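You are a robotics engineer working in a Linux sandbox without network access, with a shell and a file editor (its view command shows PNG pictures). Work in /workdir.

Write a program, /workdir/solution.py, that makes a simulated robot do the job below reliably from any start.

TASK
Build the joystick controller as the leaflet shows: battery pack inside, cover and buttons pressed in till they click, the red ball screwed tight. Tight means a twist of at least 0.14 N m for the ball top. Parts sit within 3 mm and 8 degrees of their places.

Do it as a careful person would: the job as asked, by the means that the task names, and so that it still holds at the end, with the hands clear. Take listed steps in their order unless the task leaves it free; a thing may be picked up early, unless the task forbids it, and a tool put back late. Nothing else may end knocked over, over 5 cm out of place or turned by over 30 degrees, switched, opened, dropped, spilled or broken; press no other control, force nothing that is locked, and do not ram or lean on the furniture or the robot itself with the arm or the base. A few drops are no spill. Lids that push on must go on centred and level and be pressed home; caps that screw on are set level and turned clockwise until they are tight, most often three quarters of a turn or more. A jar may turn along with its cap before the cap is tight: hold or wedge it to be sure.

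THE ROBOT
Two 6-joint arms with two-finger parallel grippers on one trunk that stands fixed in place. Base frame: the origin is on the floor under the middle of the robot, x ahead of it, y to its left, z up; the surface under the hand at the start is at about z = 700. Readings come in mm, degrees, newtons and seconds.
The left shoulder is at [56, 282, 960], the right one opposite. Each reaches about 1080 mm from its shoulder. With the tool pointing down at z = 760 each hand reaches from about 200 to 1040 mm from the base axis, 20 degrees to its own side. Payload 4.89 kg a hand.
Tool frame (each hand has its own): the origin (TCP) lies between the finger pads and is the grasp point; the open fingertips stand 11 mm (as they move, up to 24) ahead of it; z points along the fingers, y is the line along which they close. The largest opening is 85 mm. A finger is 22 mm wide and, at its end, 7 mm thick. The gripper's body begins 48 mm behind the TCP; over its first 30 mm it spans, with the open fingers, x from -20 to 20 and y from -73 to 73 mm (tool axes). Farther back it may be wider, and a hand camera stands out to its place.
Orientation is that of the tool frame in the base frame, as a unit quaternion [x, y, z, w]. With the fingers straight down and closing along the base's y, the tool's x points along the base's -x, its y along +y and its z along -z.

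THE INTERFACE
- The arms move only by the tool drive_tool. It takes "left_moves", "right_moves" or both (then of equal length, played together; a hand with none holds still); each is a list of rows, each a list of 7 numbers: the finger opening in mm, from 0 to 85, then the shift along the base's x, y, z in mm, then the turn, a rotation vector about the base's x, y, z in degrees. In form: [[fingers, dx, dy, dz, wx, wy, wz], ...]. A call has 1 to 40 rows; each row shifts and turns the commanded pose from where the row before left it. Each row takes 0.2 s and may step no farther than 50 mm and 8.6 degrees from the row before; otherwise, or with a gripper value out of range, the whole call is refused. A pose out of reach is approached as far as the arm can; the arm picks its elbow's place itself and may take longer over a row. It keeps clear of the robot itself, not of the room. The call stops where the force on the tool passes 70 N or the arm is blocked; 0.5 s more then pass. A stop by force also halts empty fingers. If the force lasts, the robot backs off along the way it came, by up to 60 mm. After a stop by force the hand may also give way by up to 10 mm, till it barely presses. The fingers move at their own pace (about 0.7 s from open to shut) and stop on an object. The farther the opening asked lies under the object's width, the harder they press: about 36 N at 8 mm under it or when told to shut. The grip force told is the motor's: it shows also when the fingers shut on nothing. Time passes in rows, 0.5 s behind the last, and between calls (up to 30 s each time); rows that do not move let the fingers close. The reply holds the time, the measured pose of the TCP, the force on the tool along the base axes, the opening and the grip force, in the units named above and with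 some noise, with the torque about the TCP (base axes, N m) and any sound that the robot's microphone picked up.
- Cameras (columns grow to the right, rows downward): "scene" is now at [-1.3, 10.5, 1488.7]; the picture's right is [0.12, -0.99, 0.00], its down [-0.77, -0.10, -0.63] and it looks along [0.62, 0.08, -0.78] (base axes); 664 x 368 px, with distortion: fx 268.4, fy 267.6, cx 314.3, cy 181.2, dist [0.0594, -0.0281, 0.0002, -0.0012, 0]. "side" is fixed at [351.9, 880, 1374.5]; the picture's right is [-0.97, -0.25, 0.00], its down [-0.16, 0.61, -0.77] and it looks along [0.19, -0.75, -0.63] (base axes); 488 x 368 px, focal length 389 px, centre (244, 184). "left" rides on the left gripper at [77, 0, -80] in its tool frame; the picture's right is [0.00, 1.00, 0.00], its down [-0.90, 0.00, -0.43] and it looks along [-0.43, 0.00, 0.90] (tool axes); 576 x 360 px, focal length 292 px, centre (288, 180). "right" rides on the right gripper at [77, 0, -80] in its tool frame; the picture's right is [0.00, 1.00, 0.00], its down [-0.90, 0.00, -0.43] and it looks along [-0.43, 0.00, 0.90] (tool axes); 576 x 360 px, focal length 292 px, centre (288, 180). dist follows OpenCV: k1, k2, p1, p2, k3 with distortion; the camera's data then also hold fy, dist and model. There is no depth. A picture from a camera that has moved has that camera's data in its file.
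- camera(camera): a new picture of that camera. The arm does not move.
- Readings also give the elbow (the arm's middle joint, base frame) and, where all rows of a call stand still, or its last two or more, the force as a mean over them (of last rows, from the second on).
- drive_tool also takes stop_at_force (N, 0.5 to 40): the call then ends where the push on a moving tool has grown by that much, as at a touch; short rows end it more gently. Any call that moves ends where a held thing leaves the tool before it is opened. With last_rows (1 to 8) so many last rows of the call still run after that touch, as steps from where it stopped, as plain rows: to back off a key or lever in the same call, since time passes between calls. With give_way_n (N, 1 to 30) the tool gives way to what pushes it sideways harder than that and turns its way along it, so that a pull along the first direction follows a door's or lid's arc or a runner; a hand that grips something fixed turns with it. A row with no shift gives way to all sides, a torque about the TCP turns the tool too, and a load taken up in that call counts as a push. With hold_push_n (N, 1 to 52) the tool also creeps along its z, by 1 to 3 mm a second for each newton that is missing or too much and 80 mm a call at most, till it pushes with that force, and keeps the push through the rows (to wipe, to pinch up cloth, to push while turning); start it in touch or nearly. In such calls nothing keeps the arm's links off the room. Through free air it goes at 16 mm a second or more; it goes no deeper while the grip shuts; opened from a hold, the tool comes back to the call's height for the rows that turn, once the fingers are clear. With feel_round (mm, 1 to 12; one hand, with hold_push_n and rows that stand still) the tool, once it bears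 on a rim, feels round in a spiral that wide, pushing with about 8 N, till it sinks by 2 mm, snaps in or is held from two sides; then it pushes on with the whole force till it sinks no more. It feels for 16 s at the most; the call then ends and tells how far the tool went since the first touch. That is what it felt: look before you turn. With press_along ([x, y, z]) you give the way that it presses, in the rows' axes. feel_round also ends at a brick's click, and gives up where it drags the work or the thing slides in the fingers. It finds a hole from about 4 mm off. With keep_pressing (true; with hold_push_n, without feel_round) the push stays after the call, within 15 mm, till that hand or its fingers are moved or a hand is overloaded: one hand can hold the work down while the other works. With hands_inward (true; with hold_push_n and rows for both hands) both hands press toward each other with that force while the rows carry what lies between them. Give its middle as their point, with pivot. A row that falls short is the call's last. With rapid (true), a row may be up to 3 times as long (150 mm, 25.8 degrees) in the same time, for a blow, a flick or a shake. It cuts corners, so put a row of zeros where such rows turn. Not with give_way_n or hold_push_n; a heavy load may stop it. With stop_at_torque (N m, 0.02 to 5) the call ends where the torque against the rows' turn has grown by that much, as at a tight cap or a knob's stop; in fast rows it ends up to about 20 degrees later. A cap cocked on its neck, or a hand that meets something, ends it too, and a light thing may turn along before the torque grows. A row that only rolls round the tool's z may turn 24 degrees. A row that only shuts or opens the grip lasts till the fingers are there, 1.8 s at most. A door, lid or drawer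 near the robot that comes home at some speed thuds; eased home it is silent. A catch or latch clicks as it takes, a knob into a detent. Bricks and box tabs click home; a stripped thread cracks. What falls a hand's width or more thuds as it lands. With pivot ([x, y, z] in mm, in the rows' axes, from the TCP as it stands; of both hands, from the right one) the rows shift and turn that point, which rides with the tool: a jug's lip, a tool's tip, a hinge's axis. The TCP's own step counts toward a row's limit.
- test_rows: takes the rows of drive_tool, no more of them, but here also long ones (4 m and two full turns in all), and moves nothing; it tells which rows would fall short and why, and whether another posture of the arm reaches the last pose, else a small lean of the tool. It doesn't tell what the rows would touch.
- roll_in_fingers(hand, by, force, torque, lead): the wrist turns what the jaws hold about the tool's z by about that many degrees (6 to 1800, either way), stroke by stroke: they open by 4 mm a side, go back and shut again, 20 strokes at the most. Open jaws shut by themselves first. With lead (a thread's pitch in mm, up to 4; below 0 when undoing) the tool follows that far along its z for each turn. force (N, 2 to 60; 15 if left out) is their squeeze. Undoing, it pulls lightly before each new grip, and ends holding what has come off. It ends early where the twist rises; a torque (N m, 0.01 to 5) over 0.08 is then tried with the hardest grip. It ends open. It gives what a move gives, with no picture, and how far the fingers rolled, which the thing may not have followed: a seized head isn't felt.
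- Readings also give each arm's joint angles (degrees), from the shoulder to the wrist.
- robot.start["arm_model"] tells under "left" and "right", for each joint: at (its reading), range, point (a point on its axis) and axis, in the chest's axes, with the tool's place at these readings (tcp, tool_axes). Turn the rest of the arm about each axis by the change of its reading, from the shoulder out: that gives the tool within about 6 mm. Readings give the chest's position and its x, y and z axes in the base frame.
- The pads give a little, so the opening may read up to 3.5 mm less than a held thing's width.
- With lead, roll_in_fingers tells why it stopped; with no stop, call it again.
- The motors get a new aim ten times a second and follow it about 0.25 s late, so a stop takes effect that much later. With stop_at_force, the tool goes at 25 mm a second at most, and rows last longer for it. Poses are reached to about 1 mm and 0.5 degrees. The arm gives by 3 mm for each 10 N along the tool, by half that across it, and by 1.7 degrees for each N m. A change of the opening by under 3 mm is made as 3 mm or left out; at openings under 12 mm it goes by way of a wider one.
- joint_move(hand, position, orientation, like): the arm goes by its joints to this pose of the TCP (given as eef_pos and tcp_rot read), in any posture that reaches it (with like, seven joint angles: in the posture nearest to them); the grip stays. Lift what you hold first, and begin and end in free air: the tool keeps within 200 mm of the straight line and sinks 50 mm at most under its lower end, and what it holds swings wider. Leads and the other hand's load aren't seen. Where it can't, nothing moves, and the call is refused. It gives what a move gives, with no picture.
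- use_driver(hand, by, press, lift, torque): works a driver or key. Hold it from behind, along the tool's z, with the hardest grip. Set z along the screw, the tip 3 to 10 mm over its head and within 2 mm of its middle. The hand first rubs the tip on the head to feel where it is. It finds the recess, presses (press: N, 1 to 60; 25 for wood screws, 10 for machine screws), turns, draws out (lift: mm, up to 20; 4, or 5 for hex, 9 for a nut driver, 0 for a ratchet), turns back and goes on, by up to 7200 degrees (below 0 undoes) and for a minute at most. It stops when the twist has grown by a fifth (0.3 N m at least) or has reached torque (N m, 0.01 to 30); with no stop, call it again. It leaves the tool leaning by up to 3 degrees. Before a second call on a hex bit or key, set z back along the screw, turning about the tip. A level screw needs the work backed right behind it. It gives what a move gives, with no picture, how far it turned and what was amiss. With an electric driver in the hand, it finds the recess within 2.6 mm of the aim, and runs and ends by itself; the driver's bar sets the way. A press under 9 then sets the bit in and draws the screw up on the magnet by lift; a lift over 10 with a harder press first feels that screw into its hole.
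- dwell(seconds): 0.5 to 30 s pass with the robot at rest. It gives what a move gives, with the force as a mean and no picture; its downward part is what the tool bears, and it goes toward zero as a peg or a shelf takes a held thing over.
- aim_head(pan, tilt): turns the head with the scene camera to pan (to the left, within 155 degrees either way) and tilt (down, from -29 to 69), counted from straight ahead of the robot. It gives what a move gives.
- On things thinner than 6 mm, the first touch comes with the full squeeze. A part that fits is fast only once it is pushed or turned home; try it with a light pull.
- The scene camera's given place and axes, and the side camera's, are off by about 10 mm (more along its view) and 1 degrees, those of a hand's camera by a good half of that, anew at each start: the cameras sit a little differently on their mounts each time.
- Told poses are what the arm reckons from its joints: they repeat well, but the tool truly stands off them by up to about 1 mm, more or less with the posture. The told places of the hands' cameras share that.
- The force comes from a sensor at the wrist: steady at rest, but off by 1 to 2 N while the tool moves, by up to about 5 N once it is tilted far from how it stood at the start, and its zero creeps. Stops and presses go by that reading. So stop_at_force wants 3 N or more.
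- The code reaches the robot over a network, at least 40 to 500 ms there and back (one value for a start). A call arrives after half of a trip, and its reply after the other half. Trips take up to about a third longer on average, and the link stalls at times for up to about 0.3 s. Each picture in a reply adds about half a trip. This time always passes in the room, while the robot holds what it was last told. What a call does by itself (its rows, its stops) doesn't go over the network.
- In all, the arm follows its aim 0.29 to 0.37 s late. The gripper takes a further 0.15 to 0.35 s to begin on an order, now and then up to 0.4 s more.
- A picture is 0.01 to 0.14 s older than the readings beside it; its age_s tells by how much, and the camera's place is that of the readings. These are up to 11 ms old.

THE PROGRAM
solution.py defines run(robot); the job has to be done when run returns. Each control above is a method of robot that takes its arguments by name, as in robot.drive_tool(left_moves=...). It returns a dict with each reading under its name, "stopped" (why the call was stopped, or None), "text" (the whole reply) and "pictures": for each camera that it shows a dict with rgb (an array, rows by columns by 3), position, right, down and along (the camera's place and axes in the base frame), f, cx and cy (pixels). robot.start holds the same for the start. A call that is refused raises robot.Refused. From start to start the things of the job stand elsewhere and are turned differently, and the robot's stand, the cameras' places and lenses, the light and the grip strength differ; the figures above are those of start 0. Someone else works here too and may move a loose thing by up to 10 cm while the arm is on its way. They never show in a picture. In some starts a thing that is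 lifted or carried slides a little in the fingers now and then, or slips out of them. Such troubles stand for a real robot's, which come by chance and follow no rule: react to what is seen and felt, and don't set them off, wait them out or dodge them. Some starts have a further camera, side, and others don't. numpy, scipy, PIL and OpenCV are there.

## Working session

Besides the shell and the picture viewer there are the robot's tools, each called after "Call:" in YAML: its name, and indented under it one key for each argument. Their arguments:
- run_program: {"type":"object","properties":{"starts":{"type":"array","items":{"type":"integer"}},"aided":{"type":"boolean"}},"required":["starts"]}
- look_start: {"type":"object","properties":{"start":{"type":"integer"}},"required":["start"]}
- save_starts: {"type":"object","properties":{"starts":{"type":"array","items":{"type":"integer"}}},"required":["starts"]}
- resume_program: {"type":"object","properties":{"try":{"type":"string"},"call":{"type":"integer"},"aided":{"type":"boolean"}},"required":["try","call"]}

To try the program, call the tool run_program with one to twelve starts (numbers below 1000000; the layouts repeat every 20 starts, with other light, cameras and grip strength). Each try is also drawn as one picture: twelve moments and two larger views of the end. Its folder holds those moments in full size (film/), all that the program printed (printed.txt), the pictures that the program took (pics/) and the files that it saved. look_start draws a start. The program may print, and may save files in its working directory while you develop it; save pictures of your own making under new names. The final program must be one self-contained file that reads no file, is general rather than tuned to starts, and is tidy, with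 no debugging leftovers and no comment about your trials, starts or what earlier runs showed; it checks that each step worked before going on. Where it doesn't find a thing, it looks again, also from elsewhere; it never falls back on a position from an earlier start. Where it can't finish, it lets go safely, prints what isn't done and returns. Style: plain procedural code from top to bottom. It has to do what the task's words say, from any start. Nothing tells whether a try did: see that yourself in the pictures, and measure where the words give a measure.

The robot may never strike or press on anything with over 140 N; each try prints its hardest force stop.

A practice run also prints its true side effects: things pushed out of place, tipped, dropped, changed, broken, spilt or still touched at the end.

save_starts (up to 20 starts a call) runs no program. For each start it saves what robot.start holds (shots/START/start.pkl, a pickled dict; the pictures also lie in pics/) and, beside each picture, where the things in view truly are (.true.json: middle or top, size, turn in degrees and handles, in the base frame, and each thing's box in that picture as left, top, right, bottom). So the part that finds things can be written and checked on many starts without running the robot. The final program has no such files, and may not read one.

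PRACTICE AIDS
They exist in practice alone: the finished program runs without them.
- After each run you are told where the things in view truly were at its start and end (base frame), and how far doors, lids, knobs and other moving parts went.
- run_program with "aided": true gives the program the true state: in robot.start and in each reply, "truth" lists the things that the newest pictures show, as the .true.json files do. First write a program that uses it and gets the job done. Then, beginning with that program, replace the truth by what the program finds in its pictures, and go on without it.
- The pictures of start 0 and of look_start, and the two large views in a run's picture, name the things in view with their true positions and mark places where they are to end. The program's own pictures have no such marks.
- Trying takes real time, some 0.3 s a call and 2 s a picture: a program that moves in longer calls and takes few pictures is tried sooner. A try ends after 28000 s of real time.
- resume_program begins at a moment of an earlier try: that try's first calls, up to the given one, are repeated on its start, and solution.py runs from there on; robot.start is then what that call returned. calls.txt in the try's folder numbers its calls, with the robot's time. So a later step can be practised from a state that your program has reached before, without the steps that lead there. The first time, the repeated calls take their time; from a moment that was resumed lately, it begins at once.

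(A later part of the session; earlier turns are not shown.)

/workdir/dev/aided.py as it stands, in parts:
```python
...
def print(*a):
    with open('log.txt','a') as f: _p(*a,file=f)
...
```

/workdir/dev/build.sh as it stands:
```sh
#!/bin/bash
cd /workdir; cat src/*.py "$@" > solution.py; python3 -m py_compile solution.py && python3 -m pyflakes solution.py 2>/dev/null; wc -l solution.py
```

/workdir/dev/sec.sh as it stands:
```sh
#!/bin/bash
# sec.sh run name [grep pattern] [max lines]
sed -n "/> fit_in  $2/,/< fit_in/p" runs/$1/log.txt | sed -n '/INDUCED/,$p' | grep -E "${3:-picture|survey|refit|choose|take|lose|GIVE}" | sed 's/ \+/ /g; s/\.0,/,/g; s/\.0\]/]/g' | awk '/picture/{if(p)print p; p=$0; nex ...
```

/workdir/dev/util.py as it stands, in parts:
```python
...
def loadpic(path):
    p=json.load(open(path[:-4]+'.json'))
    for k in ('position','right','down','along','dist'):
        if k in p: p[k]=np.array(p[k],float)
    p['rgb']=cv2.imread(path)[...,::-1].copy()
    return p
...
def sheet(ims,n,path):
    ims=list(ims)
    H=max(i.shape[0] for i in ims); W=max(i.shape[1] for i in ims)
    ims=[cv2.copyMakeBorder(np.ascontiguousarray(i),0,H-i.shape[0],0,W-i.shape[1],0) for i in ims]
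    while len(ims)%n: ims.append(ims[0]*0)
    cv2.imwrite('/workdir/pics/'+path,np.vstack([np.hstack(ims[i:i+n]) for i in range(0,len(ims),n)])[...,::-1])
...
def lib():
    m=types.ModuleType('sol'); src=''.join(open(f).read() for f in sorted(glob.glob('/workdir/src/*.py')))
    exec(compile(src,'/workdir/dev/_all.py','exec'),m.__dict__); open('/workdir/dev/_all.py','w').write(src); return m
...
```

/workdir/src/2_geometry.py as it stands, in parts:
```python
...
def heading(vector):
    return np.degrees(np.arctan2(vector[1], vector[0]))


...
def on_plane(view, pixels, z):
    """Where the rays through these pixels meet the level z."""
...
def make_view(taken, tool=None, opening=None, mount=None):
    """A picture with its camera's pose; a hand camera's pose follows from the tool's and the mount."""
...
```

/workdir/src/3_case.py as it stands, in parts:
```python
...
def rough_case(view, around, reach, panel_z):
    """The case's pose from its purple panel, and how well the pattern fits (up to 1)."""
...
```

```bash
cd /workdir && dev/sec.sh 025_start4 ball 'INDUCED|find_part|take|GIVEUP|lose|roll|torque|tighten|screw|sits|lead_in|picture' 120 260
```

```text
 INDUCED drop 0.00 lean 0
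 > lose P[635.3 328.2 811. ] z[0. 0. 1.] y-0.8
 < lead_in = False
 > find_part ball
 picture 163 [([623, 473, 716], 153, 157)]
 picture 164 [([623, 473, 716], 153, 157)]
 < find_part = (P[622.3 472.7 700.3] z[ 0. -0. 1.] y0, view164)
 > take ball P[622.3 472.7 700.3] z[ 0. -0. 1.] y0.0 view164 R[ 0. -0. -1.] 49.00
 picture 165 [([623, 473, 716], 153, 157)]
 picture 166 [([623, 473, 716], 153, 157)]
 < take = True
 > lead_in 
 picture 167 [([664, 129, 825], 154, 156)]
 picture 168 [([662, 130, 824], 154, 156)]
 picture 169 [([663, 128, 823], 154, 156)]
 picture 170 [([663, 127, 826], 154, 156)]
 < lead_in = False
 > find_part ball
 picture 171 [([472, 52, 716], 153, 156)]
 < find_part = (P[471.9 52.5 697.8] z[ 0. -0. 1.] y0, view171)
 > take ball P[471.9 52.5 697.8] z[ 0. -0. 1.] y0.0 view171 R[ 0. -0. -1.] 49.00
 picture 172 [([472, 52, 716], 153, 156)]
 picture 173 [([472, 52, 716], 153, 156)]
 < take = True
 > lead_in 
 > lose P[471.1 52.8 809.7] z[ 0.01 -0. 1. ] y-0.6
 < lead_in = False
 > find_part ball
 picture 174 [([464, 106, 718], -121, 46)]
 picture 175 [([464, 106, 718], -121, 46)]
 < find_part = (P[463.7 106.9 697.8] z[0. 0. 1.] y0, view175)
 > take ball P[463.7 106.9 697.8] z[0. 0. 1.] y0.0 view175 R[ 0. -0. -1.] 49.00
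 picture 176 [([464, 106, 718], -121, 46)]
 picture 177 [([464, 106, 718], -121, 46)]
 < take = True
 > lead_in 
 picture 178 [([664, 128, 827], -121, 45)]
 picture 179 [([664, 129, 828], -122, 45)]
 picture 180 [([662, 128, 826], -121, 45)]
 picture 181 [([662, 129, 826], -119, 45)]
 < lead_in = False
 > find_part ball
 picture 182 [([473, 53, 718], -120, 45)]
 < find_part = (P[472.8 53.7 697.7] z[0. 0. 1.] y0, view182)
 > take ball P[472.8 53.7 697.7] z[0. 0. 1.] y0.0 view182 R[ 0. -0. -1.] 49.00
 picture 183 [([473, 53, 718], -120, 45)]
 picture 184 [([473, 53, 718], -120, 45)]
 < take = True
 > lead_in 
 picture 185 [([664, 128, 827], -120, 44)]
 picture 186 [([664, 129, 829], -120, 45)]
 picture 187 [([663, 129, 826], -120, 45)]
 picture 188 [([663, 130, 826], -118, 45)]
 < lead_in = False
 > find_part ball
 picture 189 [([473, 53, 718], -118, 45)]
 < find_part = (P[472.5 53.5 697.5] z[ 0. -0. 1.] y0, view189)
 > take ball P[472.5 53.5 697.5] z[ 0. -0. 1.] y0.0 view189 R[ 0. -0. -1.] 49.00
 picture 190 [([473, 53, 718], -118, 45)]
 picture 191 [([473, 53, 718], -118, 45)]
 < take = True
 > lead_in 
 picture 192 [([665, 129, 828], -119, 44)]
 picture 193 [([665, 129, 825], -118, 44)]
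 picture 194 [([664, 129, 825], -118, 44)]
 picture 195 [([665, 129, 828], -118, 44)]
 < lead_in = False
 > find_part ball
 picture 196 [([472, 51, 718], -118, 45)]
 < find_part = (P[472. 52. 697.8] z[-0. -0. 1.] y0, view196)
 > take ball P[472. 52. 697.8] z[-0. -0. 1.] y0.0 view196 R[ 0. -0. -1.] 49.00
 picture 197 [([472, 51, 718], -118, 45)]
 picture 198 [([472, 51, 718], -118, 45)]
 < take = True
 > lead_in 
 picture 199 [([664, 129, 827], -118, 44)]
 picture 200 [([663, 129, 826], -117, 44)]
 picture 201 [([665, 128, 825], -117, 44)]
 picture 202 [([662, 129, 825], -116, 44)]
 < lead_in = False
 > find_part ball
 picture 203 [([473, 52, 718], -116, 45)]
 < find_part = (P[472.8 52.5 697.8] z[-0. 0. 1.] y0, view203)
 > take ball P[472.8 52.5 697.8] z[-0. 0. 1.] y0.0 view203 R[ 0. -0. -1.] 49.00
 picture 204 [([473, 52, 718], -116, 45)]
 picture 205 [([473, 52, 718], -116, 45)]
 < take = True
 > lead_in 
 > lose P[594.7 100.3 810.6] z[0. 0. 1.] y-0.7
 < lead_in = False
 > sits ball
 picture 206 [([545, 104, 716], 155, 0)]
 < sits = None
 > find_part ball
 picture 207 [([545, 104, 716], 155, 0)]
 picture 208 [([545, 104, 716], 155, 0)]
 < find_part = (P[544. 104.9 703.2] z[-0. 0. 1.] y0, view208)
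 > take ball P[544. 104.9 703.2] z[-0. 0. 1.] y0.0 view208 R[ 0. -0. -1.] 49.00
 picture 209 [([545, 104, 716], 155, 0)]
 picture 210 [([545, 104, 716], 155, 0)]
 < take = True
 > lead_in 
 picture 211 [([664, 129, 825], 155, 0)]
 < lead_in = True
 > screw_down None
 . roll_ l None {'hand': 'left', 'by': 720, 'force': 20, 'torque': 0.2, 'lead': 1.0} at [663.6, 128.6, 820.2] F [-0.2, -0.9, 1] w 50.8 t 2356.9 fingers rolled: 720.0 strokes: 6
 . roll_ l None {'hand': 'left', 'by': 720, 'force': 20, 'torque': 0.2, 'lead': 1.0} at [664.1, 128.7, 819.4] F [-0.6, 0.1, 0.2] w 50.8 t 2415.0 fingers rolled: 720.0 strokes: 6
 . roll_ l None {'hand': 'left', 'by': 720, 'force': 20, 'torque': 0.2, 'lead': 1.0} at [663.8, 128.8, 817.2] F [-0.4, -0.5, 0.3] w 50.8 t 2473.4 fingers rolled: 720.0 strokes: 6
 . roll_ l None {'hand': 'left', 'by': 720, 'force': 20, 'torque': 0.2, 'lead': 1.0} at [663.7, 129, 816.4] F [-0.3, -0.1, 0.8] w 51.2 t 2516.2 fingers rolled: 394.0 strokes: 5 stopped: the twist at the wrist rose to the torque asked for
 < screw_down = True
 > tighten 
 . drive l (0, array([ 0., 0., 0., 0., 0., -50.])) {'stop_at_torque': 0.45} at [664.1, 128.8, 814.2] F [0.6, -0.2, 0.4] w 34.4 t 2525.4 stopped in row 9 (left hand): the torque grew by the amount asked; the commanded pose is now the measured one
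 < tighten = True
 > sits ball
 picture 212 [([664, 129, 802], 82, 0)]
 < sits = -0.44
```

```bash
cd /workdir && python3 dev/sumlog.py '025*' | cut -c1-220 | head -60; dev/build.sh; rm -rf src_026; cp -r src src_026; grep -c '_log\|pickle' solution.py
```

```text
runs/025_start4 | battery: 4p T [drop 0.70 lean 0] LOSE Lfail 1p s=None 4p T 1p f L H | pink: 3p T [drop 0.00 lean 0] LOSE Lfail 1p lying0.12 TURN_OVER 2p T PUT_DOWN 1p lying0.12 TURN_OVER 2p T PUT_DOWN 3p T 1p L H | yel
    sits Non [] [] [] [] [] [] [] [] [] 0.9 -0.7 -0.4 | feel ['battery', 'ball']
runs/025_start9 | cover: 3p T [drop 0.30 lean 63] LOSE Lfail 2p lying-1. TURN_OVER 2p T PUT_DOWN 1p lying-1. TURN_OVER 2p T PUT_DOWN 3p T 1p L H | white: 4p T [drop 0.05 lean 0] LOSE Lfail 2p lying0.12 TURN_OVER 2p T PUT
    sits [] [] [] [] Non [] [] Non [] [] 0.5 [] -0.3 | feel []
1456 solution.py
0
```

Call:
run_program:
  starts: [40,41,42,43,44,45,46,47,48,49,50,51]

```text
start 40: the program ran to its end; ended at 30 s after 19 calls; force stops 0; side effects: none; picture: runs/026_start40/film.png
truly, at the start (base frame, mm): battery pack middle [640.0, 375.0, 717.0], turned -90.0 degrees; lever sleeve middle [462.0, 518.0, 716.0], turned -29.0 degrees; dust washer middle [535.0, 335.0, 714.0], turned -90.0 degrees; red arcade button middle [585.0, -153.0, 721.0], turned -175.0 degrees; yellow arcade button middle [727.0, -221.0, 721.0], turned -175.0 degrees; green arcade button middle [652.0, -147.0, 721.0], turned -175.0 degrees; blue arcade button middle [659.0, -227.0, 721.0], turned -175.0 degrees; orange arcade button middle [591.0, -233.0, 721.0], turned -175.0 degrees; teal arcade button middle [517.0, -159.0, 721.0], turned -175.0 degrees; small white arcade button middle [524.0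, -238.0, 721.0], turned -175.0 degrees; small pink arcade button middle [720.0, -142.0, 721.0], turned -175.0 degrees; battery cover middle [720.0, 375.0, 714.0], turned -90.0 degrees; ball top middle [587.0, 375.0, 721.0], turned -180.0 degrees; button tray middle [622.0, -190.0, 706.0], turned -85.0 degrees; lever parts tray middle [625.0, 375.0, 708.0], turned -90.0 degrees; joystick controller case middle [640.0, 100.0, 748.0], turned -90.0 degrees
truly, at the end (base frame, mm): battery pack middle [640.0, 375.0, 717.0], turned -90.0 degrees; lever sleeve middle [462.0, 518.0, 716.0], turned -29.0 degrees; dust washer middle [535.0, 335.0, 714.0], turned -90.0 degrees; red arcade button middle [585.0, -153.0, 721.0], turned -175.0 degrees; yellow arcade button middle [727.0, -221.0, 721.0], turned -175.0 degrees; green arcade button middle [652.0, -147.0, 721.0], turned -175.0 degrees; blue arcade button middle [659.0, -227.0, 721.0], turned -175.0 degrees; orange arcade button middle [591.0, -233.0, 721.0], turned -175.0 degrees; teal arcade button middle [517.0, -159.0, 721.0], turned -175.0 degrees; small white arcade button middle [524.0, -238.0, 721.0], turned -175.0 degrees; small pink arcade button middle [720.0, -142.0, 721.0], turned -175.0 degrees; battery cover middle [720.0, 375.0, 714.0], turned -90.0 degrees; ball top middle [587.0, 375.0, 721.0], turned -180.0 degrees; lever parts tray middle [625.0, 375.0, 708.0], turned -90.0 degrees; game chip middle [810.0, 530.0, 703.0], turned 90.0 degrees; game chip middle [810.0, 490.0, 703.0], turned 90.0 degrees
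Not done: the right camera can't make out the case. Still to fit: battery, cover, white, pink, red, yellow, green, blue, orange, teal, sleeve, washer, ball.

start 41: the program ran to its end; ended at 912 s after 453 calls; force stops 0; side effects: none; picture: runs/026_start41/film.png
truly, at the start (base frame, mm): battery pack middle [690.0, 275.0, 717.0], turned -90.0 degrees; lever sleeve middle [498.0, 428.0, 716.0], turned -140.0 degrees; dust washer middle [585.0, 235.0, 714.0], turned -90.0 degrees; red arcade button middle [648.0, -240.0, 721.0], turned 176.0 degrees; yellow arcade button middle [778.0, -329.0, 721.0], turned 176.0 degrees; green arcade button middle [716.0, -245.0, 721.0], turned 176.0 degrees; blue arcade button middle [710.0, -324.0, 721.0], turned 176.0 degrees; orange arcade button middle [642.0, -320.0, 721.0], turned 176.0 degrees; teal arcade button middle [580.0, -235.0, 721.0], turned 176.0 degrees; small white arcade button middle [574.0, -315.0, 721.0], turned 176.0 degrees; small pink arcade button middle [784.0, -249.0, 721.0], turned 176.0 degrees; battery cover middle [770.0, 275.0, 714.0], turned -90.0 degrees; ball top middle [637.0, 275.0, 721.0], turned -180.0 degrees; button tray middle [679.0, -282.0, 706.0], turned -94.0 degrees; joystick controller case middle [690.0, 0.0, 748.0], turned -90.0 degrees; lever parts tray middle [675.0, 275.0, 708.0], turned -90.0 degrees
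truly, at the end (base frame, mm): battery pack middle [758.0, 71.0, 735.0], turned -90.0 degrees; lever sleeve middle [665.0, 78.0, 769.0], turned -135.0 degrees; dust washer middle [665.0, 79.0, 754.0], turned -90.0 degrees; red arcade button middle [692.0, -11.0, 747.0], turned 169.0 degrees; yellow arcade button middle [702.0, -55.0, 747.0], turned 174.0 degrees; green arcade button middle [692.0, -99.0, 747.0], turned 173.0 degrees; blue arcade button middle [638.0, -11.0, 747.0], turned 172.0 degrees; orange arcade button middle [648.0, -55.0, 747.0], turned 172.0 degrees; teal arcade button middle [638.0, -99.0, 747.0], turned 172.0 degrees; small white arcade button middle [758.0, -44.0, 747.0], turned 174.0 degrees; small pink arcade button middle [758.0, -94.0, 747.0], turned 173.0 degrees; battery cover middle [757.0, 71.0, 758.0], turned -89.0 degrees; ball top middle [664.0, 79.0, 802.0], turned 39.0 degrees; button tray middle [679.0, -282.0, 706.0], turned -94.0 degrees; lever parts tray middle [675.0, 275.0, 708.0], turned -90.0 degrees
The controller is built.

start 42: the program ran to its end; ended at 1010 s after 456 calls; force stops 0; side effects: none; picture: runs/026_start42/film.png
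truly, at the start (base frame, mm): battery pack middle [640.0, 235.0, 717.0], turned -92.0 degrees; lever sleeve middle [537.0, 279.0, 721.0], turned -92.0 degrees; dust washer middle [534.0, 199.0, 714.0], turned -92.0 degrees; red arcade button middle [600.0, -304.0, 721.0], turned 177.0 degrees; yellow arcade button middle [731.0, -392.0, 721.0], turned 177.0 degrees; green arcade button middle [667.0, -308.0, 721.0], turned 177.0 degrees; blue arcade button middle [663.0, -388.0, 721.0], turned 177.0 degrees; orange arcade button middle [595.0, -384.0, 721.0], turned 177.0 degrees; teal arcade button middle [532.0, -300.0, 721.0], turned 177.0 degrees; small white arcade button middle [527.0, -380.0, 721.0], turned 177.0 degrees; small pink arcade button middle [735.0, -312.0, 721.0], turned 177.0 degrees; battery cover middle [720.0, 233.0, 714.0], turned -92.0 degrees; ball top middle [587.0, 237.0, 721.0], turned 178.0 degrees; lever parts tray middle [625.0, 236.0, 708.0], turned -92.0 degrees; button tray middle [631.0, -346.0, 706.0], turned -93.0 degrees; joystick controller case middle [640.0, -50.0, 748.0], turned -90.0 degrees
truly, at the end (base frame, mm): battery pack middle [708.0, 20.0, 735.0], turned -92.0 degrees; lever sleeve middle [615.0, 28.0, 769.0], turned -94.0 degrees; dust washer middle [615.0, 28.0, 754.0], turned -92.0 degrees; red arcade button middle [642.0, -62.0, 747.0], turned 175.0 degrees; yellow arcade button middle [652.0, -106.0, 747.0], turned 176.0 degrees; green arcade button middle [642.0, -150.0, 747.0], turned 176.0 degrees; blue arcade button middle [588.0, -62.0, 747.0], turned 176.0 degrees; orange arcade button middle [598.0, -106.0, 747.0], turned 175.0 degrees; teal arcade button middle [588.0, -150.0, 747.0],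 turned 176.0 degrees; small white arcade button middle [708.0, -95.0, 747.0], turned 164.0 degrees; small pink arcade button middle [708.0, -145.0, 747.0], turned 176.0 degrees; battery cover middle [708.0, 20.0, 758.0], turned -90.0 degrees; ball top middle [615.0, 28.0, 802.0], turned 121.0 degrees; button tray middle [631.0, -346.0, 706.0], turned -93.0 degrees; lever parts tray middle [625.0, 236.0, 708.0], turned -92.0 degrees; game chip middle [810.0, 500.0, 703.0], turned 90.0 degrees
The controller is built.

start 43: the program ran to its end; ended at 871 s after 449 calls; force stops 0; side effects: none; picture: runs/026_start43/film.png
truly, at the start (base frame, mm): battery pack middle [590.0, 175.0, 717.0], turned -90.0 degrees; lever sleeve middle [457.0, 305.0, 716.0], turned 143.0 degrees; dust washer middle [485.0, 135.0, 714.0], turned -90.0 degrees; red arcade button middle [541.0, -335.0, 721.0], turned -180.0 degrees; yellow arcade button middle [677.0, -415.0, 721.0], turned -180.0 degrees; green arcade button middle [609.0, -335.0, 721.0], turned 180.0 degrees; blue arcade button middle [609.0, -415.0, 721.0], turned 180.0 degrees; orange arcade button middle [541.0, -415.0, 721.0], turned -180.0 degrees; teal arcade button middle [473.0, -335.0, 721.0], turned -180.0 degrees; small white arcade button middle [473.0, -415.0, 721.0], turned 180.0 degrees; small pink arcade button middle [677.0, -335.0, 721.0], turned 180.0 degrees; battery cover middle [670.0, 175.0, 714.0], turned -90.0 degrees; ball top middle [537.0, 175.0, 721.0], turned -180.0 degrees; button tray middle [575.0, -375.0, 706.0], turned -90.0 degrees; joystick controller leaflet middle [852.0, -50.0, 833.0], turned -92.0 degrees; joystick controller case middle [590.0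, -100.0, 748.0], turned -90.0 degrees
truly, at the end (base frame, mm): battery pack middle [659.0, -29.0, 735.0], turned -90.0 degrees; lever sleeve middle [565.0, -21.0, 769.0], turned 142.0 degrees; dust washer middle [565.0, -21.0, 754.0], turned -90.0 degrees; red arcade button middle [592.0, -112.0, 747.0], turned 171.0 degrees; yellow arcade button middle [602.0, -156.0, 747.0], turned -179.0 degrees; green arcade button middle [592.0, -200.0, 747.0], turned 180.0 degrees; blue arcade button middle [538.0, -112.0, 747.0], turned -180.0 degrees; orange arcade button middle [548.0, -156.0, 747.0], turned -180.0 degrees; teal arcade button middle [538.0, -200.0, 747.0], turned 180.0 degrees; small white arcade button middle [658.0, -145.0, 747.0], turned 180.0 degrees; small pink arcade button middle [658.0, -195.0, 747.0], turned 180.0 degrees; battery cover middle [658.0, -30.0, 758.0], turned -90.0 degrees; ball top middle [565.0, -22.0, 802.0], turned 123.0 degrees; button tray middle [575.0, -375.0, 706.0], turned -90.0 degrees; game chip middle [760.0, 530.0, 703.0], turned 90.0 degrees; game chip middle [760.0, 490.0, 703.0], turned 90.0 degrees
The controller is built.

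start 44: the program ran to its end; ended at 890 s after 437 calls; force stops 0; side effects: none; picture: runs/026_start44/film.png
truly, at the start (base frame, mm): battery pack middle [690.0, 325.0, 717.0], turned -90.0 degrees; lever sleeve middle [585.0, 365.0, 721.0], turned -90.0 degrees; dust washer middle [585.0, 285.0, 714.0], turned -90.0 degrees; red arcade button middle [642.0, -232.0, 721.0], turned -177.0 degrees; yellow arcade button middle [782.0, -304.0, 721.0], turned -177.0 degrees; green arcade button middle [710.0, -228.0, 721.0], turned -177.0 degrees; blue arcade button middle [714.0, -308.0, 721.0], turned -177.0 degrees; orange arcade button middle [646.0, -312.0, 721.0], turned -177.0 degrees; teal arcade button middle [574.0, -236.0, 721.0], turned -177.0 degrees; small white arcade button middle [578.0, -316.0, 721.0], turned -177.0 degrees; small pink arcade button middle [778.0, -225.0, 721.0], turned -177.0 degrees; battery cover middle [770.0, 325.0, 714.0], turned -90.0 degrees; ball top middle [637.0, 325.0, 721.0], turned -180.0 degrees; button tray middle [678.0, -270.0, 706.0], turned -87.0 degrees; joystick controller case middle [690.0, 50.0, 748.0], turned -90.0 degrees; lever parts tray middle [675.0, 325.0, 708.0], turned -90.0 degrees
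truly, at the end (base frame, mm): battery pack middle [757.0, 120.0, 735.0], turned -89.0 degrees; lever sleeve middle [665.0, 128.0, 769.0], turned -89.0 degrees; dust washer middle [665.0, 128.0, 754.0], turned -90.0 degrees; red arcade button middle [692.0, 38.0, 747.0], turned -175.0 degrees; yellow arcade button middle [702.0, -6.0, 747.0], turned -175.0 degrees; green arcade button middle [692.0, -50.0, 747.0], turned -175.0 degrees; blue arcade button middle [638.0, 38.0, 747.0], turned -176.0 degrees; orange arcade button middle [648.0, -6.0, 747.0], turned -175.0 degrees; teal arcade button middle [638.0, -50.0, 747.0], turned -175.0 degrees; small white arcade button middle [758.0, 6.0, 747.0], turned -177.0 degrees; small pink arcade button middle [758.0, -44.0, 747.0], turned -175.0 degrees; battery cover middle [757.0, 121.0, 758.0], turned -90.0 degrees; ball top middle [664.0, 128.0, 802.0], turned 122.0 degrees; lever parts tray middle [675.0, 325.0, 708.0], turned -90.0 degrees; button tray middle [678.0, -270.0, 706.0], turned -87.0 degrees
The controller is built.

start 45: the program ran to its end; ended at 909 s after 461 calls; force stops 0; side effects: none; picture: runs/026_start45/film.png
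truly, at the start (base frame, mm): battery pack middle [590.0, 275.0, 717.0], turned -90.0 degrees; lever sleeve middle [485.0, 315.0, 721.0], turned -90.0 degrees; dust washer middle [485.0, 235.0, 714.0], turned -90.0 degrees; red arcade button middle [541.0, -235.0, 721.0], turned -180.0 degrees; yellow arcade button middle [677.0, -315.0, 721.0], turned -180.0 degrees; green arcade button middle [609.0, -235.0, 721.0], turned 180.0 degrees; blue arcade button middle [609.0, -315.0, 721.0], turned 180.0 degrees; orange arcade button middle [541.0, -315.0, 721.0], turned -180.0 degrees; teal arcade button middle [473.0, -235.0, 721.0], turned -180.0 degrees; small white arcade button middle [473.0, -315.0, 721.0], turned 180.0 degrees; small pink arcade button middle [677.0, -235.0, 721.0], turned 180.0 degrees; battery cover middle [670.0, 275.0, 714.0], turned -90.0 degrees; ball top middle [537.0, 275.0, 721.0], turned -180.0 degrees; button tray middle [575.0, -275.0, 706.0], turned -90.0 degrees; lever parts tray middle [575.0, 275.0, 708.0], turned -90.0 degrees; joystick controller leaflet middle [854.0, -80.0, 833.0], turned -89.0 degrees
truly, at the end (base frame, mm): battery pack middle [658.0, 71.0, 735.0], turned -91.0 degrees; lever sleeve middle [564.0, 78.0, 769.0], turned -90.0 degrees; dust washer middle [565.0, 77.0, 754.0], turned -90.0 degrees; red arcade button middle [592.0, -12.0, 747.0], turned -179.0 degrees; yellow arcade button middle [602.0, -56.0, 747.0], turned -179.0 degrees; green arcade button middle [592.0, -100.0, 747.0], turned -179.0 degrees; blue arcade button middle [538.0, -12.0, 747.0], turned 180.0 degrees; orange arcade button middle [548.0, -56.0, 747.0], turned -180.0 degrees; teal arcade button middle [538.0, -100.0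, 747.0], turned 178.0 degrees; small white arcade button middle [658.0, -45.0, 747.0], turned 180.0 degrees; small pink arcade button middle [658.0, -95.0, 747.0], turned -180.0 degrees; battery cover middle [657.0, 70.0, 758.0], turned -89.0 degrees; ball top middle [564.0, 78.0, 802.0], turned 123.0 degrees; button tray middle [575.0, -275.0, 706.0], turned -90.0 degrees; lever parts tray middle [575.0, 275.0, 708.0], turned -90.0 degrees; game chip middle [760.0, 510.0, 703.0], turned 90.0 degrees
The controller is built.

start 46: the program ran to its end; ended at 927 s after 441 calls; force stops 0; side effects: none; picture: runs/026_start46/film.png
truly, at the start (base frame, mm): battery pack middle [740.0, 325.0, 717.0], turned -90.0 degrees; lever sleeve middle [610.0, 450.0, 716.0], turned 2.0 degrees; dust washer middle [635.0, 285.0, 714.0], turned -90.0 degrees; red arcade button middle [700.0, -188.0, 721.0], turned 176.0 degrees; yellow arcade button middle [829.0, -277.0, 721.0], turned 176.0 degrees; green arcade button middle [767.0, -193.0, 721.0], turned 176.0 degrees; blue arcade button middle [762.0, -272.0, 721.0], turned 176.0 degrees; orange arcade button middle [694.0, -267.0, 721.0], turned 176.0 degrees; teal arcade button middle [632.0, -183.0, 721.0], turned 176.0 degrees; small white arcade button middle [626.0, -263.0, 721.0], turned 176.0 degrees; small pink arcade button middle [835.0, -198.0, 721.0], turned 176.0 degrees; battery cover middle [820.0, 325.0, 714.0], turned -90.0 degrees; ball top middle [687.0, 325.0, 721.0], turned -180.0 degrees; lever parts tray middle [725.0, 325.0, 708.0], turned -90.0 degrees; button tray middle [731.0, -230.0, 706.0], turned -94.0 degrees; game chip middle [910.0, 400.0, 703.0], turned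 90.0 degrees
truly, at the end (base frame, mm): battery pack middle [808.0, 120.0, 735.0], turned -91.0 degrees; lever sleeve middle [714.0, 128.0, 769.0], turned 3.0 degrees; dust washer middle [715.0, 128.0, 754.0], turned -90.0 degrees; red arcade button middle [742.0, 38.0, 747.0], turned 171.0 degrees; yellow arcade button middle [752.0, -6.0, 747.0], turned 171.0 degrees; green arcade button middle [742.0, -50.0, 747.0], turned 172.0 degrees; blue arcade button middle [688.0, 38.0, 747.0], turned 173.0 degrees; orange arcade button middle [698.0, -6.0, 747.0], turned 172.0 degrees; teal arcade button middle [688.0, -50.0, 747.0], turned 174.0 degrees; small white arcade button middle [808.0, 6.0, 747.0], turned 174.0 degrees; small pink arcade button middle [808.0, -44.0, 747.0], turned 171.0 degrees; battery cover middle [807.0, 121.0, 758.0], turned -90.0 degrees; ball top middle [714.0, 128.0, 802.0], turned 122.0 degrees; lever parts tray middle [725.0, 325.0, 708.0], turned -90.0 degrees
The controller is built.

start 47: the program ran to its end; ended at 864 s after 445 calls; force stops 0; side effects: none; picture: runs/026_start47/film.png
truly, at the start (base frame, mm): battery pack middle [640.0, 375.0, 717.0], turned -90.0 degrees; lever sleeve middle [535.0, 415.0, 721.0], turned -90.0 degrees; dust washer middle [535.0, 335.0, 714.0], turned -90.0 degrees; red arcade button middle [591.0, -135.0, 721.0], turned -180.0 degrees; yellow arcade button middle [727.0, -215.0, 721.0], turned -180.0 degrees; green arcade button middle [659.0, -135.0, 721.0], turned 180.0 degrees; blue arcade button middle [659.0, -215.0, 721.0], turned 180.0 degrees; orange arcade button middle [591.0, -215.0, 721.0], turned -180.0 degrees; teal arcade button middle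 [523.0, -135.0, 721.0], turned -180.0 degrees; small white arcade button middle [523.0, -215.0, 721.0], turned 180.0 degrees; small pink arcade button middle [727.0, -135.0, 721.0], turned 180.0 degrees; battery cover middle [720.0, 375.0, 714.0], turned -90.0 degrees; ball top middle [587.0, 375.0, 721.0], turned -180.0 degrees; lever parts tray middle [625.0, 375.0, 708.0], turned -90.0 degrees; button tray middle [625.0, -175.0, 706.0], turned -90.0 degrees; game chip middle [810.0, 450.0, 703.0], turned 90.0 degrees
truly, at the end (base frame, mm): battery pack middle [708.0, 170.0, 735.0], turned -90.0 degrees; lever sleeve middle [614.0, 178.0, 769.0], turned -92.0 degrees; dust washer middle [614.0, 178.0, 754.0], turned -90.0 degrees; red arcade button middle [642.0, 88.0, 747.0], turned 180.0 degrees; yellow arcade button middle [652.0, 44.0, 747.0], turned -179.0 degrees; green arcade button middle [642.0, 0.0, 747.0], turned -179.0 degrees; blue arcade button middle [588.0, 88.0, 747.0], turned -179.0 degrees; orange arcade button middle [598.0, 44.0, 747.0], turned -179.0 degrees; teal arcade button middle [588.0, 0.0, 747.0], turned -180.0 degrees; small white arcade button middle [708.0, 55.0, 747.0], turned 179.0 degrees; small pink arcade button middle [708.0, 5.0, 747.0], turned -180.0 degrees; battery cover middle [708.0, 170.0, 758.0], turned -90.0 degrees; ball top middle [615.0, 178.0, 802.0], turned 108.0 degrees; lever parts tray middle [625.0, 375.0, 708.0], turned -90.0 degrees; game chip middle [810.0, 530.0, 703.0], turned 90.0 degrees; game chip middle [810.0, 490.0, 703.0], turned 90.0 degrees
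The controller is built.

start 48: the program ran to its end; ended at 917 s after 442 calls; force stops 0; side effects: none; picture: runs/026_start48/film.png
truly, at the start (base frame, mm): battery pack middle [690.0, 225.0, 717.0], turned -90.0 degrees; lever sleeve middle [585.0, 265.0, 721.0], turned -90.0 degrees; dust washer middle [585.0, 185.0, 714.0], turned -90.0 degrees; red arcade button middle [632.0, -337.0, 721.0], turned -174.0 degrees; yellow arcade button middle [776.0, -402.0, 721.0], turned -174.0 degrees; green arcade button middle [700.0, -330.0, 721.0], turned -174.0 degrees; blue arcade button middle [709.0, -409.0, 721.0], turned -174.0 degrees; orange arcade button middle [641.0, -417.0, 721.0], turned -174.0 degrees; teal arcade button middle [565.0, -344.0, 721.0], turned -174.0 degrees; small white arcade button middle [573.0, -424.0, 721.0], turned -174.0 degrees; small pink arcade button middle [768.0, -323.0, 721.0], turned -174.0 degrees; battery cover middle [770.0, 225.0, 714.0], turned -90.0 degrees; ball top middle [637.0, 225.0, 721.0], turned -180.0 degrees; button tray middle [670.0, -373.0, 706.0], turned -84.0 degrees; joystick controller case middle [690.0, -50.0, 748.0], turned -90.0 degrees; lever parts tray middle [675.0, 225.0, 708.0], turned -90.0 degrees
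truly, at the end (base frame, mm): battery pack middle [757.0, 18.0, 735.0], turned -90.0 degrees; lever sleeve middle [664.0, 28.0, 769.0], turned -90.0 degrees; dust washer middle [665.0, 27.0, 754.0], turned -90.0 degrees; red arcade button middle [691.0, -63.0, 747.0], turned -173.0 degrees; yellow arcade button middle [701.0, -107.0, 747.0], turned -170.0 degrees; green arcade button middle [691.0, -151.0, 747.0], turned -171.0 degrees; blue arcade button middle [637.0, -62.0, 747.0], turned -171.0 degrees; orange arcade button middle [647.0, -106.0, 747.0], turned -172.0 degrees; teal arcade button middle [637.0, -150.0, 747.0], turned -168.0 degrees; small white arcade button middle [757.0, -96.0, 747.0], turned -171.0 degrees; small pink arcade button middle [757.0, -146.0, 747.0], turned -172.0 degrees; battery cover middle [757.0, 19.0, 758.0], turned -90.0 degrees; ball top middle [664.0, 28.0, 802.0], turned 122.0 degrees; button tray middle [670.0, -373.0, 706.0], turned -84.0 degrees
The controller is built.

start 49: the program ran to its end; ended at 893 s after 448 calls; force stops 0; side effects: none; picture: runs/026_start49/film.png
truly, at the start (base frame, mm): battery pack middle [643.0, 294.0, 717.0], turned -90.0 degrees; lever sleeve middle [538.0, 334.0, 721.0], turned -90.0 degrees; dust washer middle [538.0, 254.0, 714.0], turned -90.0 degrees; red arcade button middle [591.0, -235.0, 721.0], turned -180.0 degrees; yellow arcade button middle [727.0, -315.0, 721.0], turned -180.0 degrees; green arcade button middle [659.0, -235.0, 721.0], turned -180.0 degrees; blue arcade button middle [659.0, -315.0, 721.0], turned -180.0 degrees; orange arcade button middle [591.0, -315.0, 721.0], turned -180.0 degrees; teal arcade button middle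 [523.0, -235.0, 721.0], turned -180.0 degrees; small white arcade button middle [523.0, -315.0, 721.0], turned -180.0 degrees; small pink arcade button middle [727.0, -235.0, 721.0], turned -180.0 degrees; battery cover middle [723.0, 294.0, 714.0], turned -90.0 degrees; ball top middle [590.0, 294.0, 721.0], turned 180.0 degrees; lever parts tray middle [628.0, 294.0, 708.0], turned -90.0 degrees; joystick controller case middle [640.0, 0.0, 748.0], turned -90.0 degrees; button tray middle [625.0, -275.0, 706.0], turned -90.0 degrees
truly, at the end (base frame, mm): battery pack middle [707.0, 70.0, 735.0], turned -90.0 degrees; lever sleeve middle [614.0, 78.0, 769.0], turned -90.0 degrees; dust washer middle [614.0, 78.0, 754.0], turned -90.0 degrees; red arcade button middle [642.0, -12.0, 747.0], turned -180.0 degrees; yellow arcade button middle [652.0, -56.0, 747.0], turned 180.0 degrees; green arcade button middle [642.0, -100.0, 747.0], turned 179.0 degrees; blue arcade button middle [588.0, -12.0, 747.0], turned 180.0 degrees; orange arcade button middle [598.0, -56.0, 747.0], turned -180.0 degrees; teal arcade button middle [588.0, -100.0, 747.0], turned -180.0 degrees; small white arcade button middle [708.0, -44.0, 747.0], turned -180.0 degrees; small pink arcade button middle [708.0, -94.0, 747.0], turned 180.0 degrees; battery cover middle [707.0, 71.0, 758.0], turned -90.0 degrees; ball top middle [614.0, 78.0, 802.0], turned 122.0 degrees; lever parts tray middle [628.0, 294.0, 708.0], turned -90.0 degrees; button tray middle [625.0, -275.0, 706.0], turned -90.0 degrees; game chip middle [810.0, 510.0, 703.0], turned 90.0 degrees
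The controller is built.

start 50: the program ran to its end; ended at 831 s after 437 calls; force stops 0; side effects: none; picture: runs/026_start50/film.png
truly, at the start (base frame, mm): battery pack middle [742.0, 307.0, 717.0], turned -91.0 degrees; lever sleeve middle [619.0, 463.0, 716.0], turned 8.0 degrees; dust washer middle [636.0, 270.0, 714.0], turned -91.0 degrees; red arcade button middle [691.0, -185.0, 721.0], turned -180.0 degrees; yellow arcade button middle [827.0, -265.0, 721.0], turned -180.0 degrees; green arcade button middle [759.0, -185.0, 721.0], turned 180.0 degrees; blue arcade button middle [759.0, -265.0, 721.0], turned 180.0 degrees; orange arcade button middle [691.0, -265.0, 721.0], turned -180.0 degrees; teal arcade button middle [623.0, -185.0, 721.0], turned -180.0 degrees; small white arcade button middle [623.0, -265.0, 721.0], turned 180.0 degrees; small pink arcade button middle [827.0, -185.0, 721.0], turned 180.0 degrees; battery cover middle [822.0, 305.0, 714.0], turned -91.0 degrees; ball top middle [689.0, 308.0, 721.0], turned 179.0 degrees; lever parts tray middle [727.0, 307.0, 708.0], turned -91.0 degrees; joystick controller case middle [740.0, 50.0, 748.0], turned -90.0 degrees; button tray middle [725.0, -225.0, 706.0], turned -90.0 degrees
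truly, at the end (base frame, mm): battery pack middle [808.0, 120.0, 735.0], turned -90.0 degrees; lever sleeve middle [715.0, 129.0, 769.0], turned 12.0 degrees; dust washer middle [715.0, 129.0, 754.0], turned -92.0 degrees; red arcade button middle [742.0, 39.0, 747.0], turned -171.0 degrees; yellow arcade button middle [752.0, -5.0, 747.0], turned 180.0 degrees; green arcade button middle [742.0, -49.0, 747.0], turned -171.0 degrees; blue arcade button middle [688.0, 39.0, 747.0], turned -180.0 degrees; orange arcade button middle [698.0, -5.0, 747.0], turned -180.0 degrees; teal arcade button middle [688.0, -49.0, 747.0], turned -179.0 degrees; small white arcade button middle [808.0, 6.0, 747.0], turned 178.0 degrees; small pink arcade button middle [808.0, -44.0, 747.0], turned -179.0 degrees; battery cover middle [808.0, 121.0, 758.0], turned -90.0 degrees; ball top middle [715.0, 129.0, 802.0], turned 120.0 degrees; lever parts tray middle [727.0, 307.0, 708.0], turned -91.0 degrees
The controller is built.

start 51: the program ran to its end; ended at 1061 s after 510 calls; force stops 0; side effects: none; picture: runs/026_start51/film.png
truly, at the start (base frame, mm): battery pack middle [640.0, 325.0, 717.0], turned -90.0 degrees; lever sleeve middle [535.0, 365.0, 721.0], turned -90.0 degrees; dust washer middle [535.0, 285.0, 714.0], turned -90.0 degrees; red arcade button middle [590.0, -195.0, 721.0], turned -179.0 degrees; yellow arcade button middle [727.0, -274.0, 721.0], turned -179.0 degrees; green arcade button middle [658.0, -195.0, 721.0], turned -179.0 degrees; blue arcade button middle [659.0, -275.0, 721.0], turned -179.0 degrees; orange arcade button middle [591.0, -275.0, 721.0], turned -179.0 degrees; teal arcade button middle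 [522.0, -196.0, 721.0], turned -179.0 degrees; small white arcade button middle [523.0, -276.0, 721.0], turned -179.0 degrees; small pink arcade button middle [726.0, -194.0, 721.0], turned -179.0 degrees; battery cover middle [720.0, 325.0, 714.0], turned -90.0 degrees; ball top middle [587.0, 325.0, 721.0], turned -180.0 degrees; button tray middle [624.0, -235.0, 706.0], turned -89.0 degrees; lever parts tray middle [625.0, 325.0, 708.0], turned -90.0 degrees; game chip middle [911.0, 500.0, 837.0], turned 91.0 degrees
truly, at the end (base frame, mm): battery pack middle [706.0, 124.0, 735.0], turned -91.0 degrees; lever sleeve middle [612.0, 132.0, 769.0], turned -87.0 degrees; dust washer middle [612.0, 131.0, 754.0], turned -90.0 degrees; red arcade button middle [639.0, 42.0, 747.0], turned -179.0 degrees; yellow arcade button middle [649.0, -2.0, 747.0], turned -178.0 degrees; green arcade button middle [639.0, -46.0, 747.0], turned -178.0 degrees; blue arcade button middle [585.0, 42.0, 747.0], turned -179.0 degrees; orange arcade button middle [595.0, -2.0, 747.0], turned -179.0 degrees; teal arcade button middle [585.0, -46.0, 747.0], turned 180.0 degrees; small white arcade button middle [705.0, 9.0, 747.0], turned -171.0 degrees; small pink arcade button middle [705.0, -41.0, 747.0], turned -178.0 degrees; battery cover middle [705.0, 124.0, 758.0], turned -90.0 degrees; ball top middle [612.0, 132.0, 802.0], turned 111.0 degrees; lever parts tray middle [625.0, 325.0, 708.0], turned -90.0 degrees; button tray middle [624.0, -235.0, 706.0], turned -89.0 degrees; game chip middle [810.0, 520.0, 703.0], turned 90.0 degrees
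The controller is built.
```

```bash
cd /workdir; ls runs/026_start40 runs/026_start40/pics; cat runs/026_start40/calls.txt | cut -c1-200; cat dev/util.py
```

```text
runs/026_start40:
calls.txt
film
film.png
pics
printed.txt
solution.py

runs/026_start40/pics:
000_left.json
000_left.png
000_right.json
000_right.png
000_scene.json
000_scene.png
000_side.json
000_side.png
005_scene.json
005_scene.png
007_scene.json
007_scene.png
012_right.json
012_right.png
017_right.json
017_right.png
022_right.json
022_right.png
1 2.1 s drive_tool
2 5.0 s drive_tool
3 6.5 s aim_head
4 7.0 s camera
5 9.3 s aim_head
6 9.8 s camera
7 12.8 s drive_tool
8 14.1 s drive_tool
9 15.5 s dwell
10 16.0 s camera
11 17.8 s drive_tool
12 19.2 s drive_tool
13 20.7 s dwell
14 21.1 s camera
15 23.0 s drive_tool
16 24.4 s drive_tool
17 25.8 s dwell
18 26.3 s camera
19 29.5 s drive_tool
import pickle, json, glob, numpy as np, cv2
def start(s): return pickle.load(open(f'/workdir/shots/{s}/start.pkl','rb'))
def truth(s):
    T={}
    for f in glob.glob(f'/workdir/shots/{s}/pics/*.true.json'):
        for t in json.load(open(f))['things']: T[t['name']]=t
    return T
def loadpic(path):
    p=json.load(open(path[:-4]+'.json'))
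    for k in ('position','right','down','along','dist'):
        if k in p: p[k]=np.array(p[k],float)
    p['rgb']=cv2.imread(path)[...,::-1].copy()
    return p
def project(p,X):
    X=np.asarray(X,float)-p['position']
    z=X@p['along']; x=X@p['right']/z; y=X@p['down']/z
    if 'dist' in p:
        k1,k2,p1,p2,k3=p['dist']; r2=x*x+y*y; g=1+k1*r2+k2*r2*r2+k3*r2**3
        x,y=x*g+2*p1*x*y+p2*(r2+2*x*x), y*g+p1*(r2+2*y*y)+2*p2*x*y
    return np.stack([p['cx']+p['f']*x,p['cy']+p.get('fy',p['f'])*y],-1)
def back(p,uv,z):
    uv=np.asarray(uv,float)
    d=p['along']+((uv[...,0:1]-p['cx'])/p['f'])*p['right']+((uv[...,1:2]-p['cy'])/p['f'])*p['down']
    return p['position']+d*((z-p['position'][2])/d[...,2:3])
def P(run,n): return pickle.load(open(glob.glob(f'/workdir/runs/{run}*/{n}.pkl')[0],'rb'))
def up(im,f=2): return cv2.resize(np.ascontiguousarray(im),None,fx=f,fy=f,interpolation=cv2.INTER_CUBIC)
def sheet(ims,n,path):
    ims=list(ims)
    H=max(i.shape[0] for i in ims); W=max(i.shape[1] for i in ims)
    ims=[cv2.copyMakeBorder(np.ascontiguousarray(i),0,H-i.shape[0],0,W-i.shape[1],0) for i in ims]
    while len(ims)%n: ims.append(ims[0]*0)
    cv2.imwrite('/workdir/pics/'+path,np.vstack([np.hstack(ims[i:i+n]) for i in range(0,len(ims),n)])[...,::-1])
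def rectify(p,cx,cy,z,hx,hy,s):
    xs=cx+hx-(np.arange(int(2*hx*s))+0.5)/s; ys=cy+hy-(np.arange(int(2*hy*s))+0.5)/s
    Y,X=np.meshgrid(ys,xs)
    q=(project(p,np.stack([X,Y,X*0+z],-1))-0.5).astype(np.float32)
    return cv2.remap(p['rgb'],q[...,0],q[...,1],cv2.INTER_CUBIC)
import types, os, time
from scipy.spatial.transform import Rotation as Rot
np.set_printoptions(suppress=True,precision=2,linewidth=170)
def lib():
    m=types.ModuleType('sol'); src=''.join(open(f).read() for f in sorted(glob.glob('/workdir/src/*.py')))
    exec(compile(src,'/workdir/dev/_all.py','exec'),m.__dict__); open('/workdir/dev/_all.py','w').write(src); return m
AIDED=sorted(glob.glob('/workdir/runs/009_*')+glob.glob('/workdir/runs/010_*'),key=lambda d:int(d.split('start')[1]))
def LD(f): return pickle.load(open(f,'rb'))
def V(m,d,mount=None):
    if mount is None: mount=m.pose(m.CAMERA_AT,m.CAMERA_AXES)
    return m.make_view(d['pic'],m.pose(d['pos'],Rot.from_quat(d['rot']).as_matrix()),d['w'],mount)
def TR(d): return {t['name']:t for t in d['truth'] or []}
MOUNTS=pickle.load(open('/workdir/dev/mounts.pkl','rb')) if os.path.exists('/workdir/dev/mounts.pkl') else {}
NAMES={'battery':'battery pack','cover':'battery cover','white':'small white arcade button','pink':'small pink arcade button','sleeve':'lever sleeve','washer':'dust washer','ball':'ball top'}
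NAMES.update({k:k+' arcade button' for k in 'red yellow green blue orange teal'.split()})
def HAND(n): return 'right' if 'button' in NAMES[n] else 'left'
def SN(run): return int(run.split('start')[1])
def PV(m,run,n,k,i=-1):
    fs=sorted(glob.glob(f"{run}/*_{NAMES[n].replace(' ','_')}_{k}.pkl"))
    if not fs: return None,None
    d=LD(fs[i]); v=V(m,d,MOUNTS[SN(run),HAND(n)][0]); v['table']=MOUNTS[SN(run),HAND(n)][2]; return v,TR(d)
def draw(m,v,solids,frame,f=6,pad=14,col=(0,255,255),im=None,crop=True):
    if im is None: im=up(np.clip(v['rgb'],0,255).astype(np.uint8),f)
    pts,_=m.part_lines(v,solids,frame); q=m.project(v,m.apply(frame,pts))*f
    for a in q: cv2.circle(im,(int(a[0]),int(a[1])),1,col,-1)
    if not crop or not len(q): return im
    lo=np.maximum(q.min(0)-pad*f,0).astype(int); hi=(q.max(0)+pad*f).astype(int)
    return im[lo[1]:hi[1],lo[0]:hi[0]]
def RV(run,n):
    """view n of a hooked run -> (view, dict with work, panel, mount)"""
    d=LD(glob.glob(f'/workdir/runs/{run}/v{n:03d}.pkl')[0]); v=dict(d['view']); v['rgb']=cv2.imdecode(d['jpg'],1).astype(np.float32); v.pop('open',None); return v,d
def ARM(d,hand): return dict(work=d['work'],panel=d['panel'],mount=d['mount'],hand=hand,table=d['view']['table'])
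```

```bash
cd /workdir && tail -32 runs/026_start41/calls.txt | cut -c1-230; echo; tail -26 runs/026_start42/calls.txt | cut -c1-230
```

```text
422 651.3 s drive_tool
423 652.4 s dwell
424 652.5 s camera
425 655.1 s drive_tool
426 656.5 s drive_tool
427 658.1 s drive_tool
428 659.5 s drive_tool
429 662.1 s drive_tool
430 663.3 s dwell
431 663.5 s camera
432 665.2 s drive_tool
433 666.5 s drive_tool
434 667.7 s drive_tool
435 668.9 s drive_tool
436 670.1 s drive_tool
437 672.2 s drive_tool
438 673.8 s drive_tool
439 728.9 s roll_in_fingers
440 786.5 s roll_in_fingers
441 844.7 s roll_in_fingers
442 888.0 s roll_in_fingers
443 889.0 s drive_tool
444 892.7 s drive_tool
445 894.5 s drive_tool
446 900.5 s drive_tool
447 902.4 s drive_tool
448 904.0 s drive_tool
449 905.6 s drive_tool
450 907.5 s drive_tool
451 908.6 s dwell
452 908.8 s camera
453 912.1 s drive_tool

431 772.3 s drive_tool
432 775.4 s drive_tool
433 776.9 s dwell
434 777.3 s camera
435 779.5 s drive_tool
436 781.0 s drive_tool
437 782.4 s drive_tool
438 783.8 s drive_tool
439 785.2 s drive_tool
440 787.2 s drive_tool
441 789.0 s drive_tool
442 833.7 s roll_in_fingers
443 887.3 s roll_in_fingers
444 940.6 s roll_in_fingers
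445 988.9 s roll_in_fingers
446 990.1 s drive_tool
447 993.1 s drive_tool
448 995.2 s drive_tool
449 997.3 s drive_tool
450 999.4 s drive_tool
451 1001.2 s drive_tool
452 1002.9 s drive_tool
453 1004.5 s drive_tool
454 1005.9 s dwell
455 1006.3 s camera
456 1010.2 s drive_tool
```

```bash
cd /workdir && python3 - <<'EOF'
import sys; sys.path.insert(0,'dev')
from util import *
d='runs/026_start40/pics/'
ims=[cv2.imread(d+n+'.png')[...,::-1] for n in ('005_scene','007_scene','012_right','017_right','022_right','000_left')]
sheet(ims,2,'c.png')
m=lib()
for n in ('005_scene','007_scene'):
    p=loadpic(d+n+'.png'); v=m.make_view(p)
    c,s=m.rough_case(v,m.on_plane(v,v['centre'],753),350,753); print(n,c[:3,3],m.heading(c[:3,0]),s)
for n in ('012_right','017_right','022_right'):
    p=loadpic(d+n+'.png'); v=m.make_view(p); print(p['position'],p['along'])
    c,s=m.rough_case(v,np.array([640,100.]),120,753); print(n,c[:3,3],m.heading(c[:3,0]),s)
EOF
```

```text
005_scene [642.81 246.34 753.  ] -180.0 0.1694573014974594
007_scene [ 170.2  -568.33  753.  ] 100.0 0.22729605436325073
[ 139.3 -559.3 1021.6] [ 0.43  0.   -0.9 ]
012_right [532. -20. 753.] -43.99999999999999 0.017324084416031837
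[ 139.3 -559.3 1021.7] [ 0.43  0.   -0.9 ]
017_right [532. -20. 753.] -43.99999999999999 0.01712803542613983
[ 139.3 -559.3 1021.6] [ 0.43  0.   -0.9 ]
022_right [532. -20. 753.] -43.99999999999999 0.017415078356862068
```

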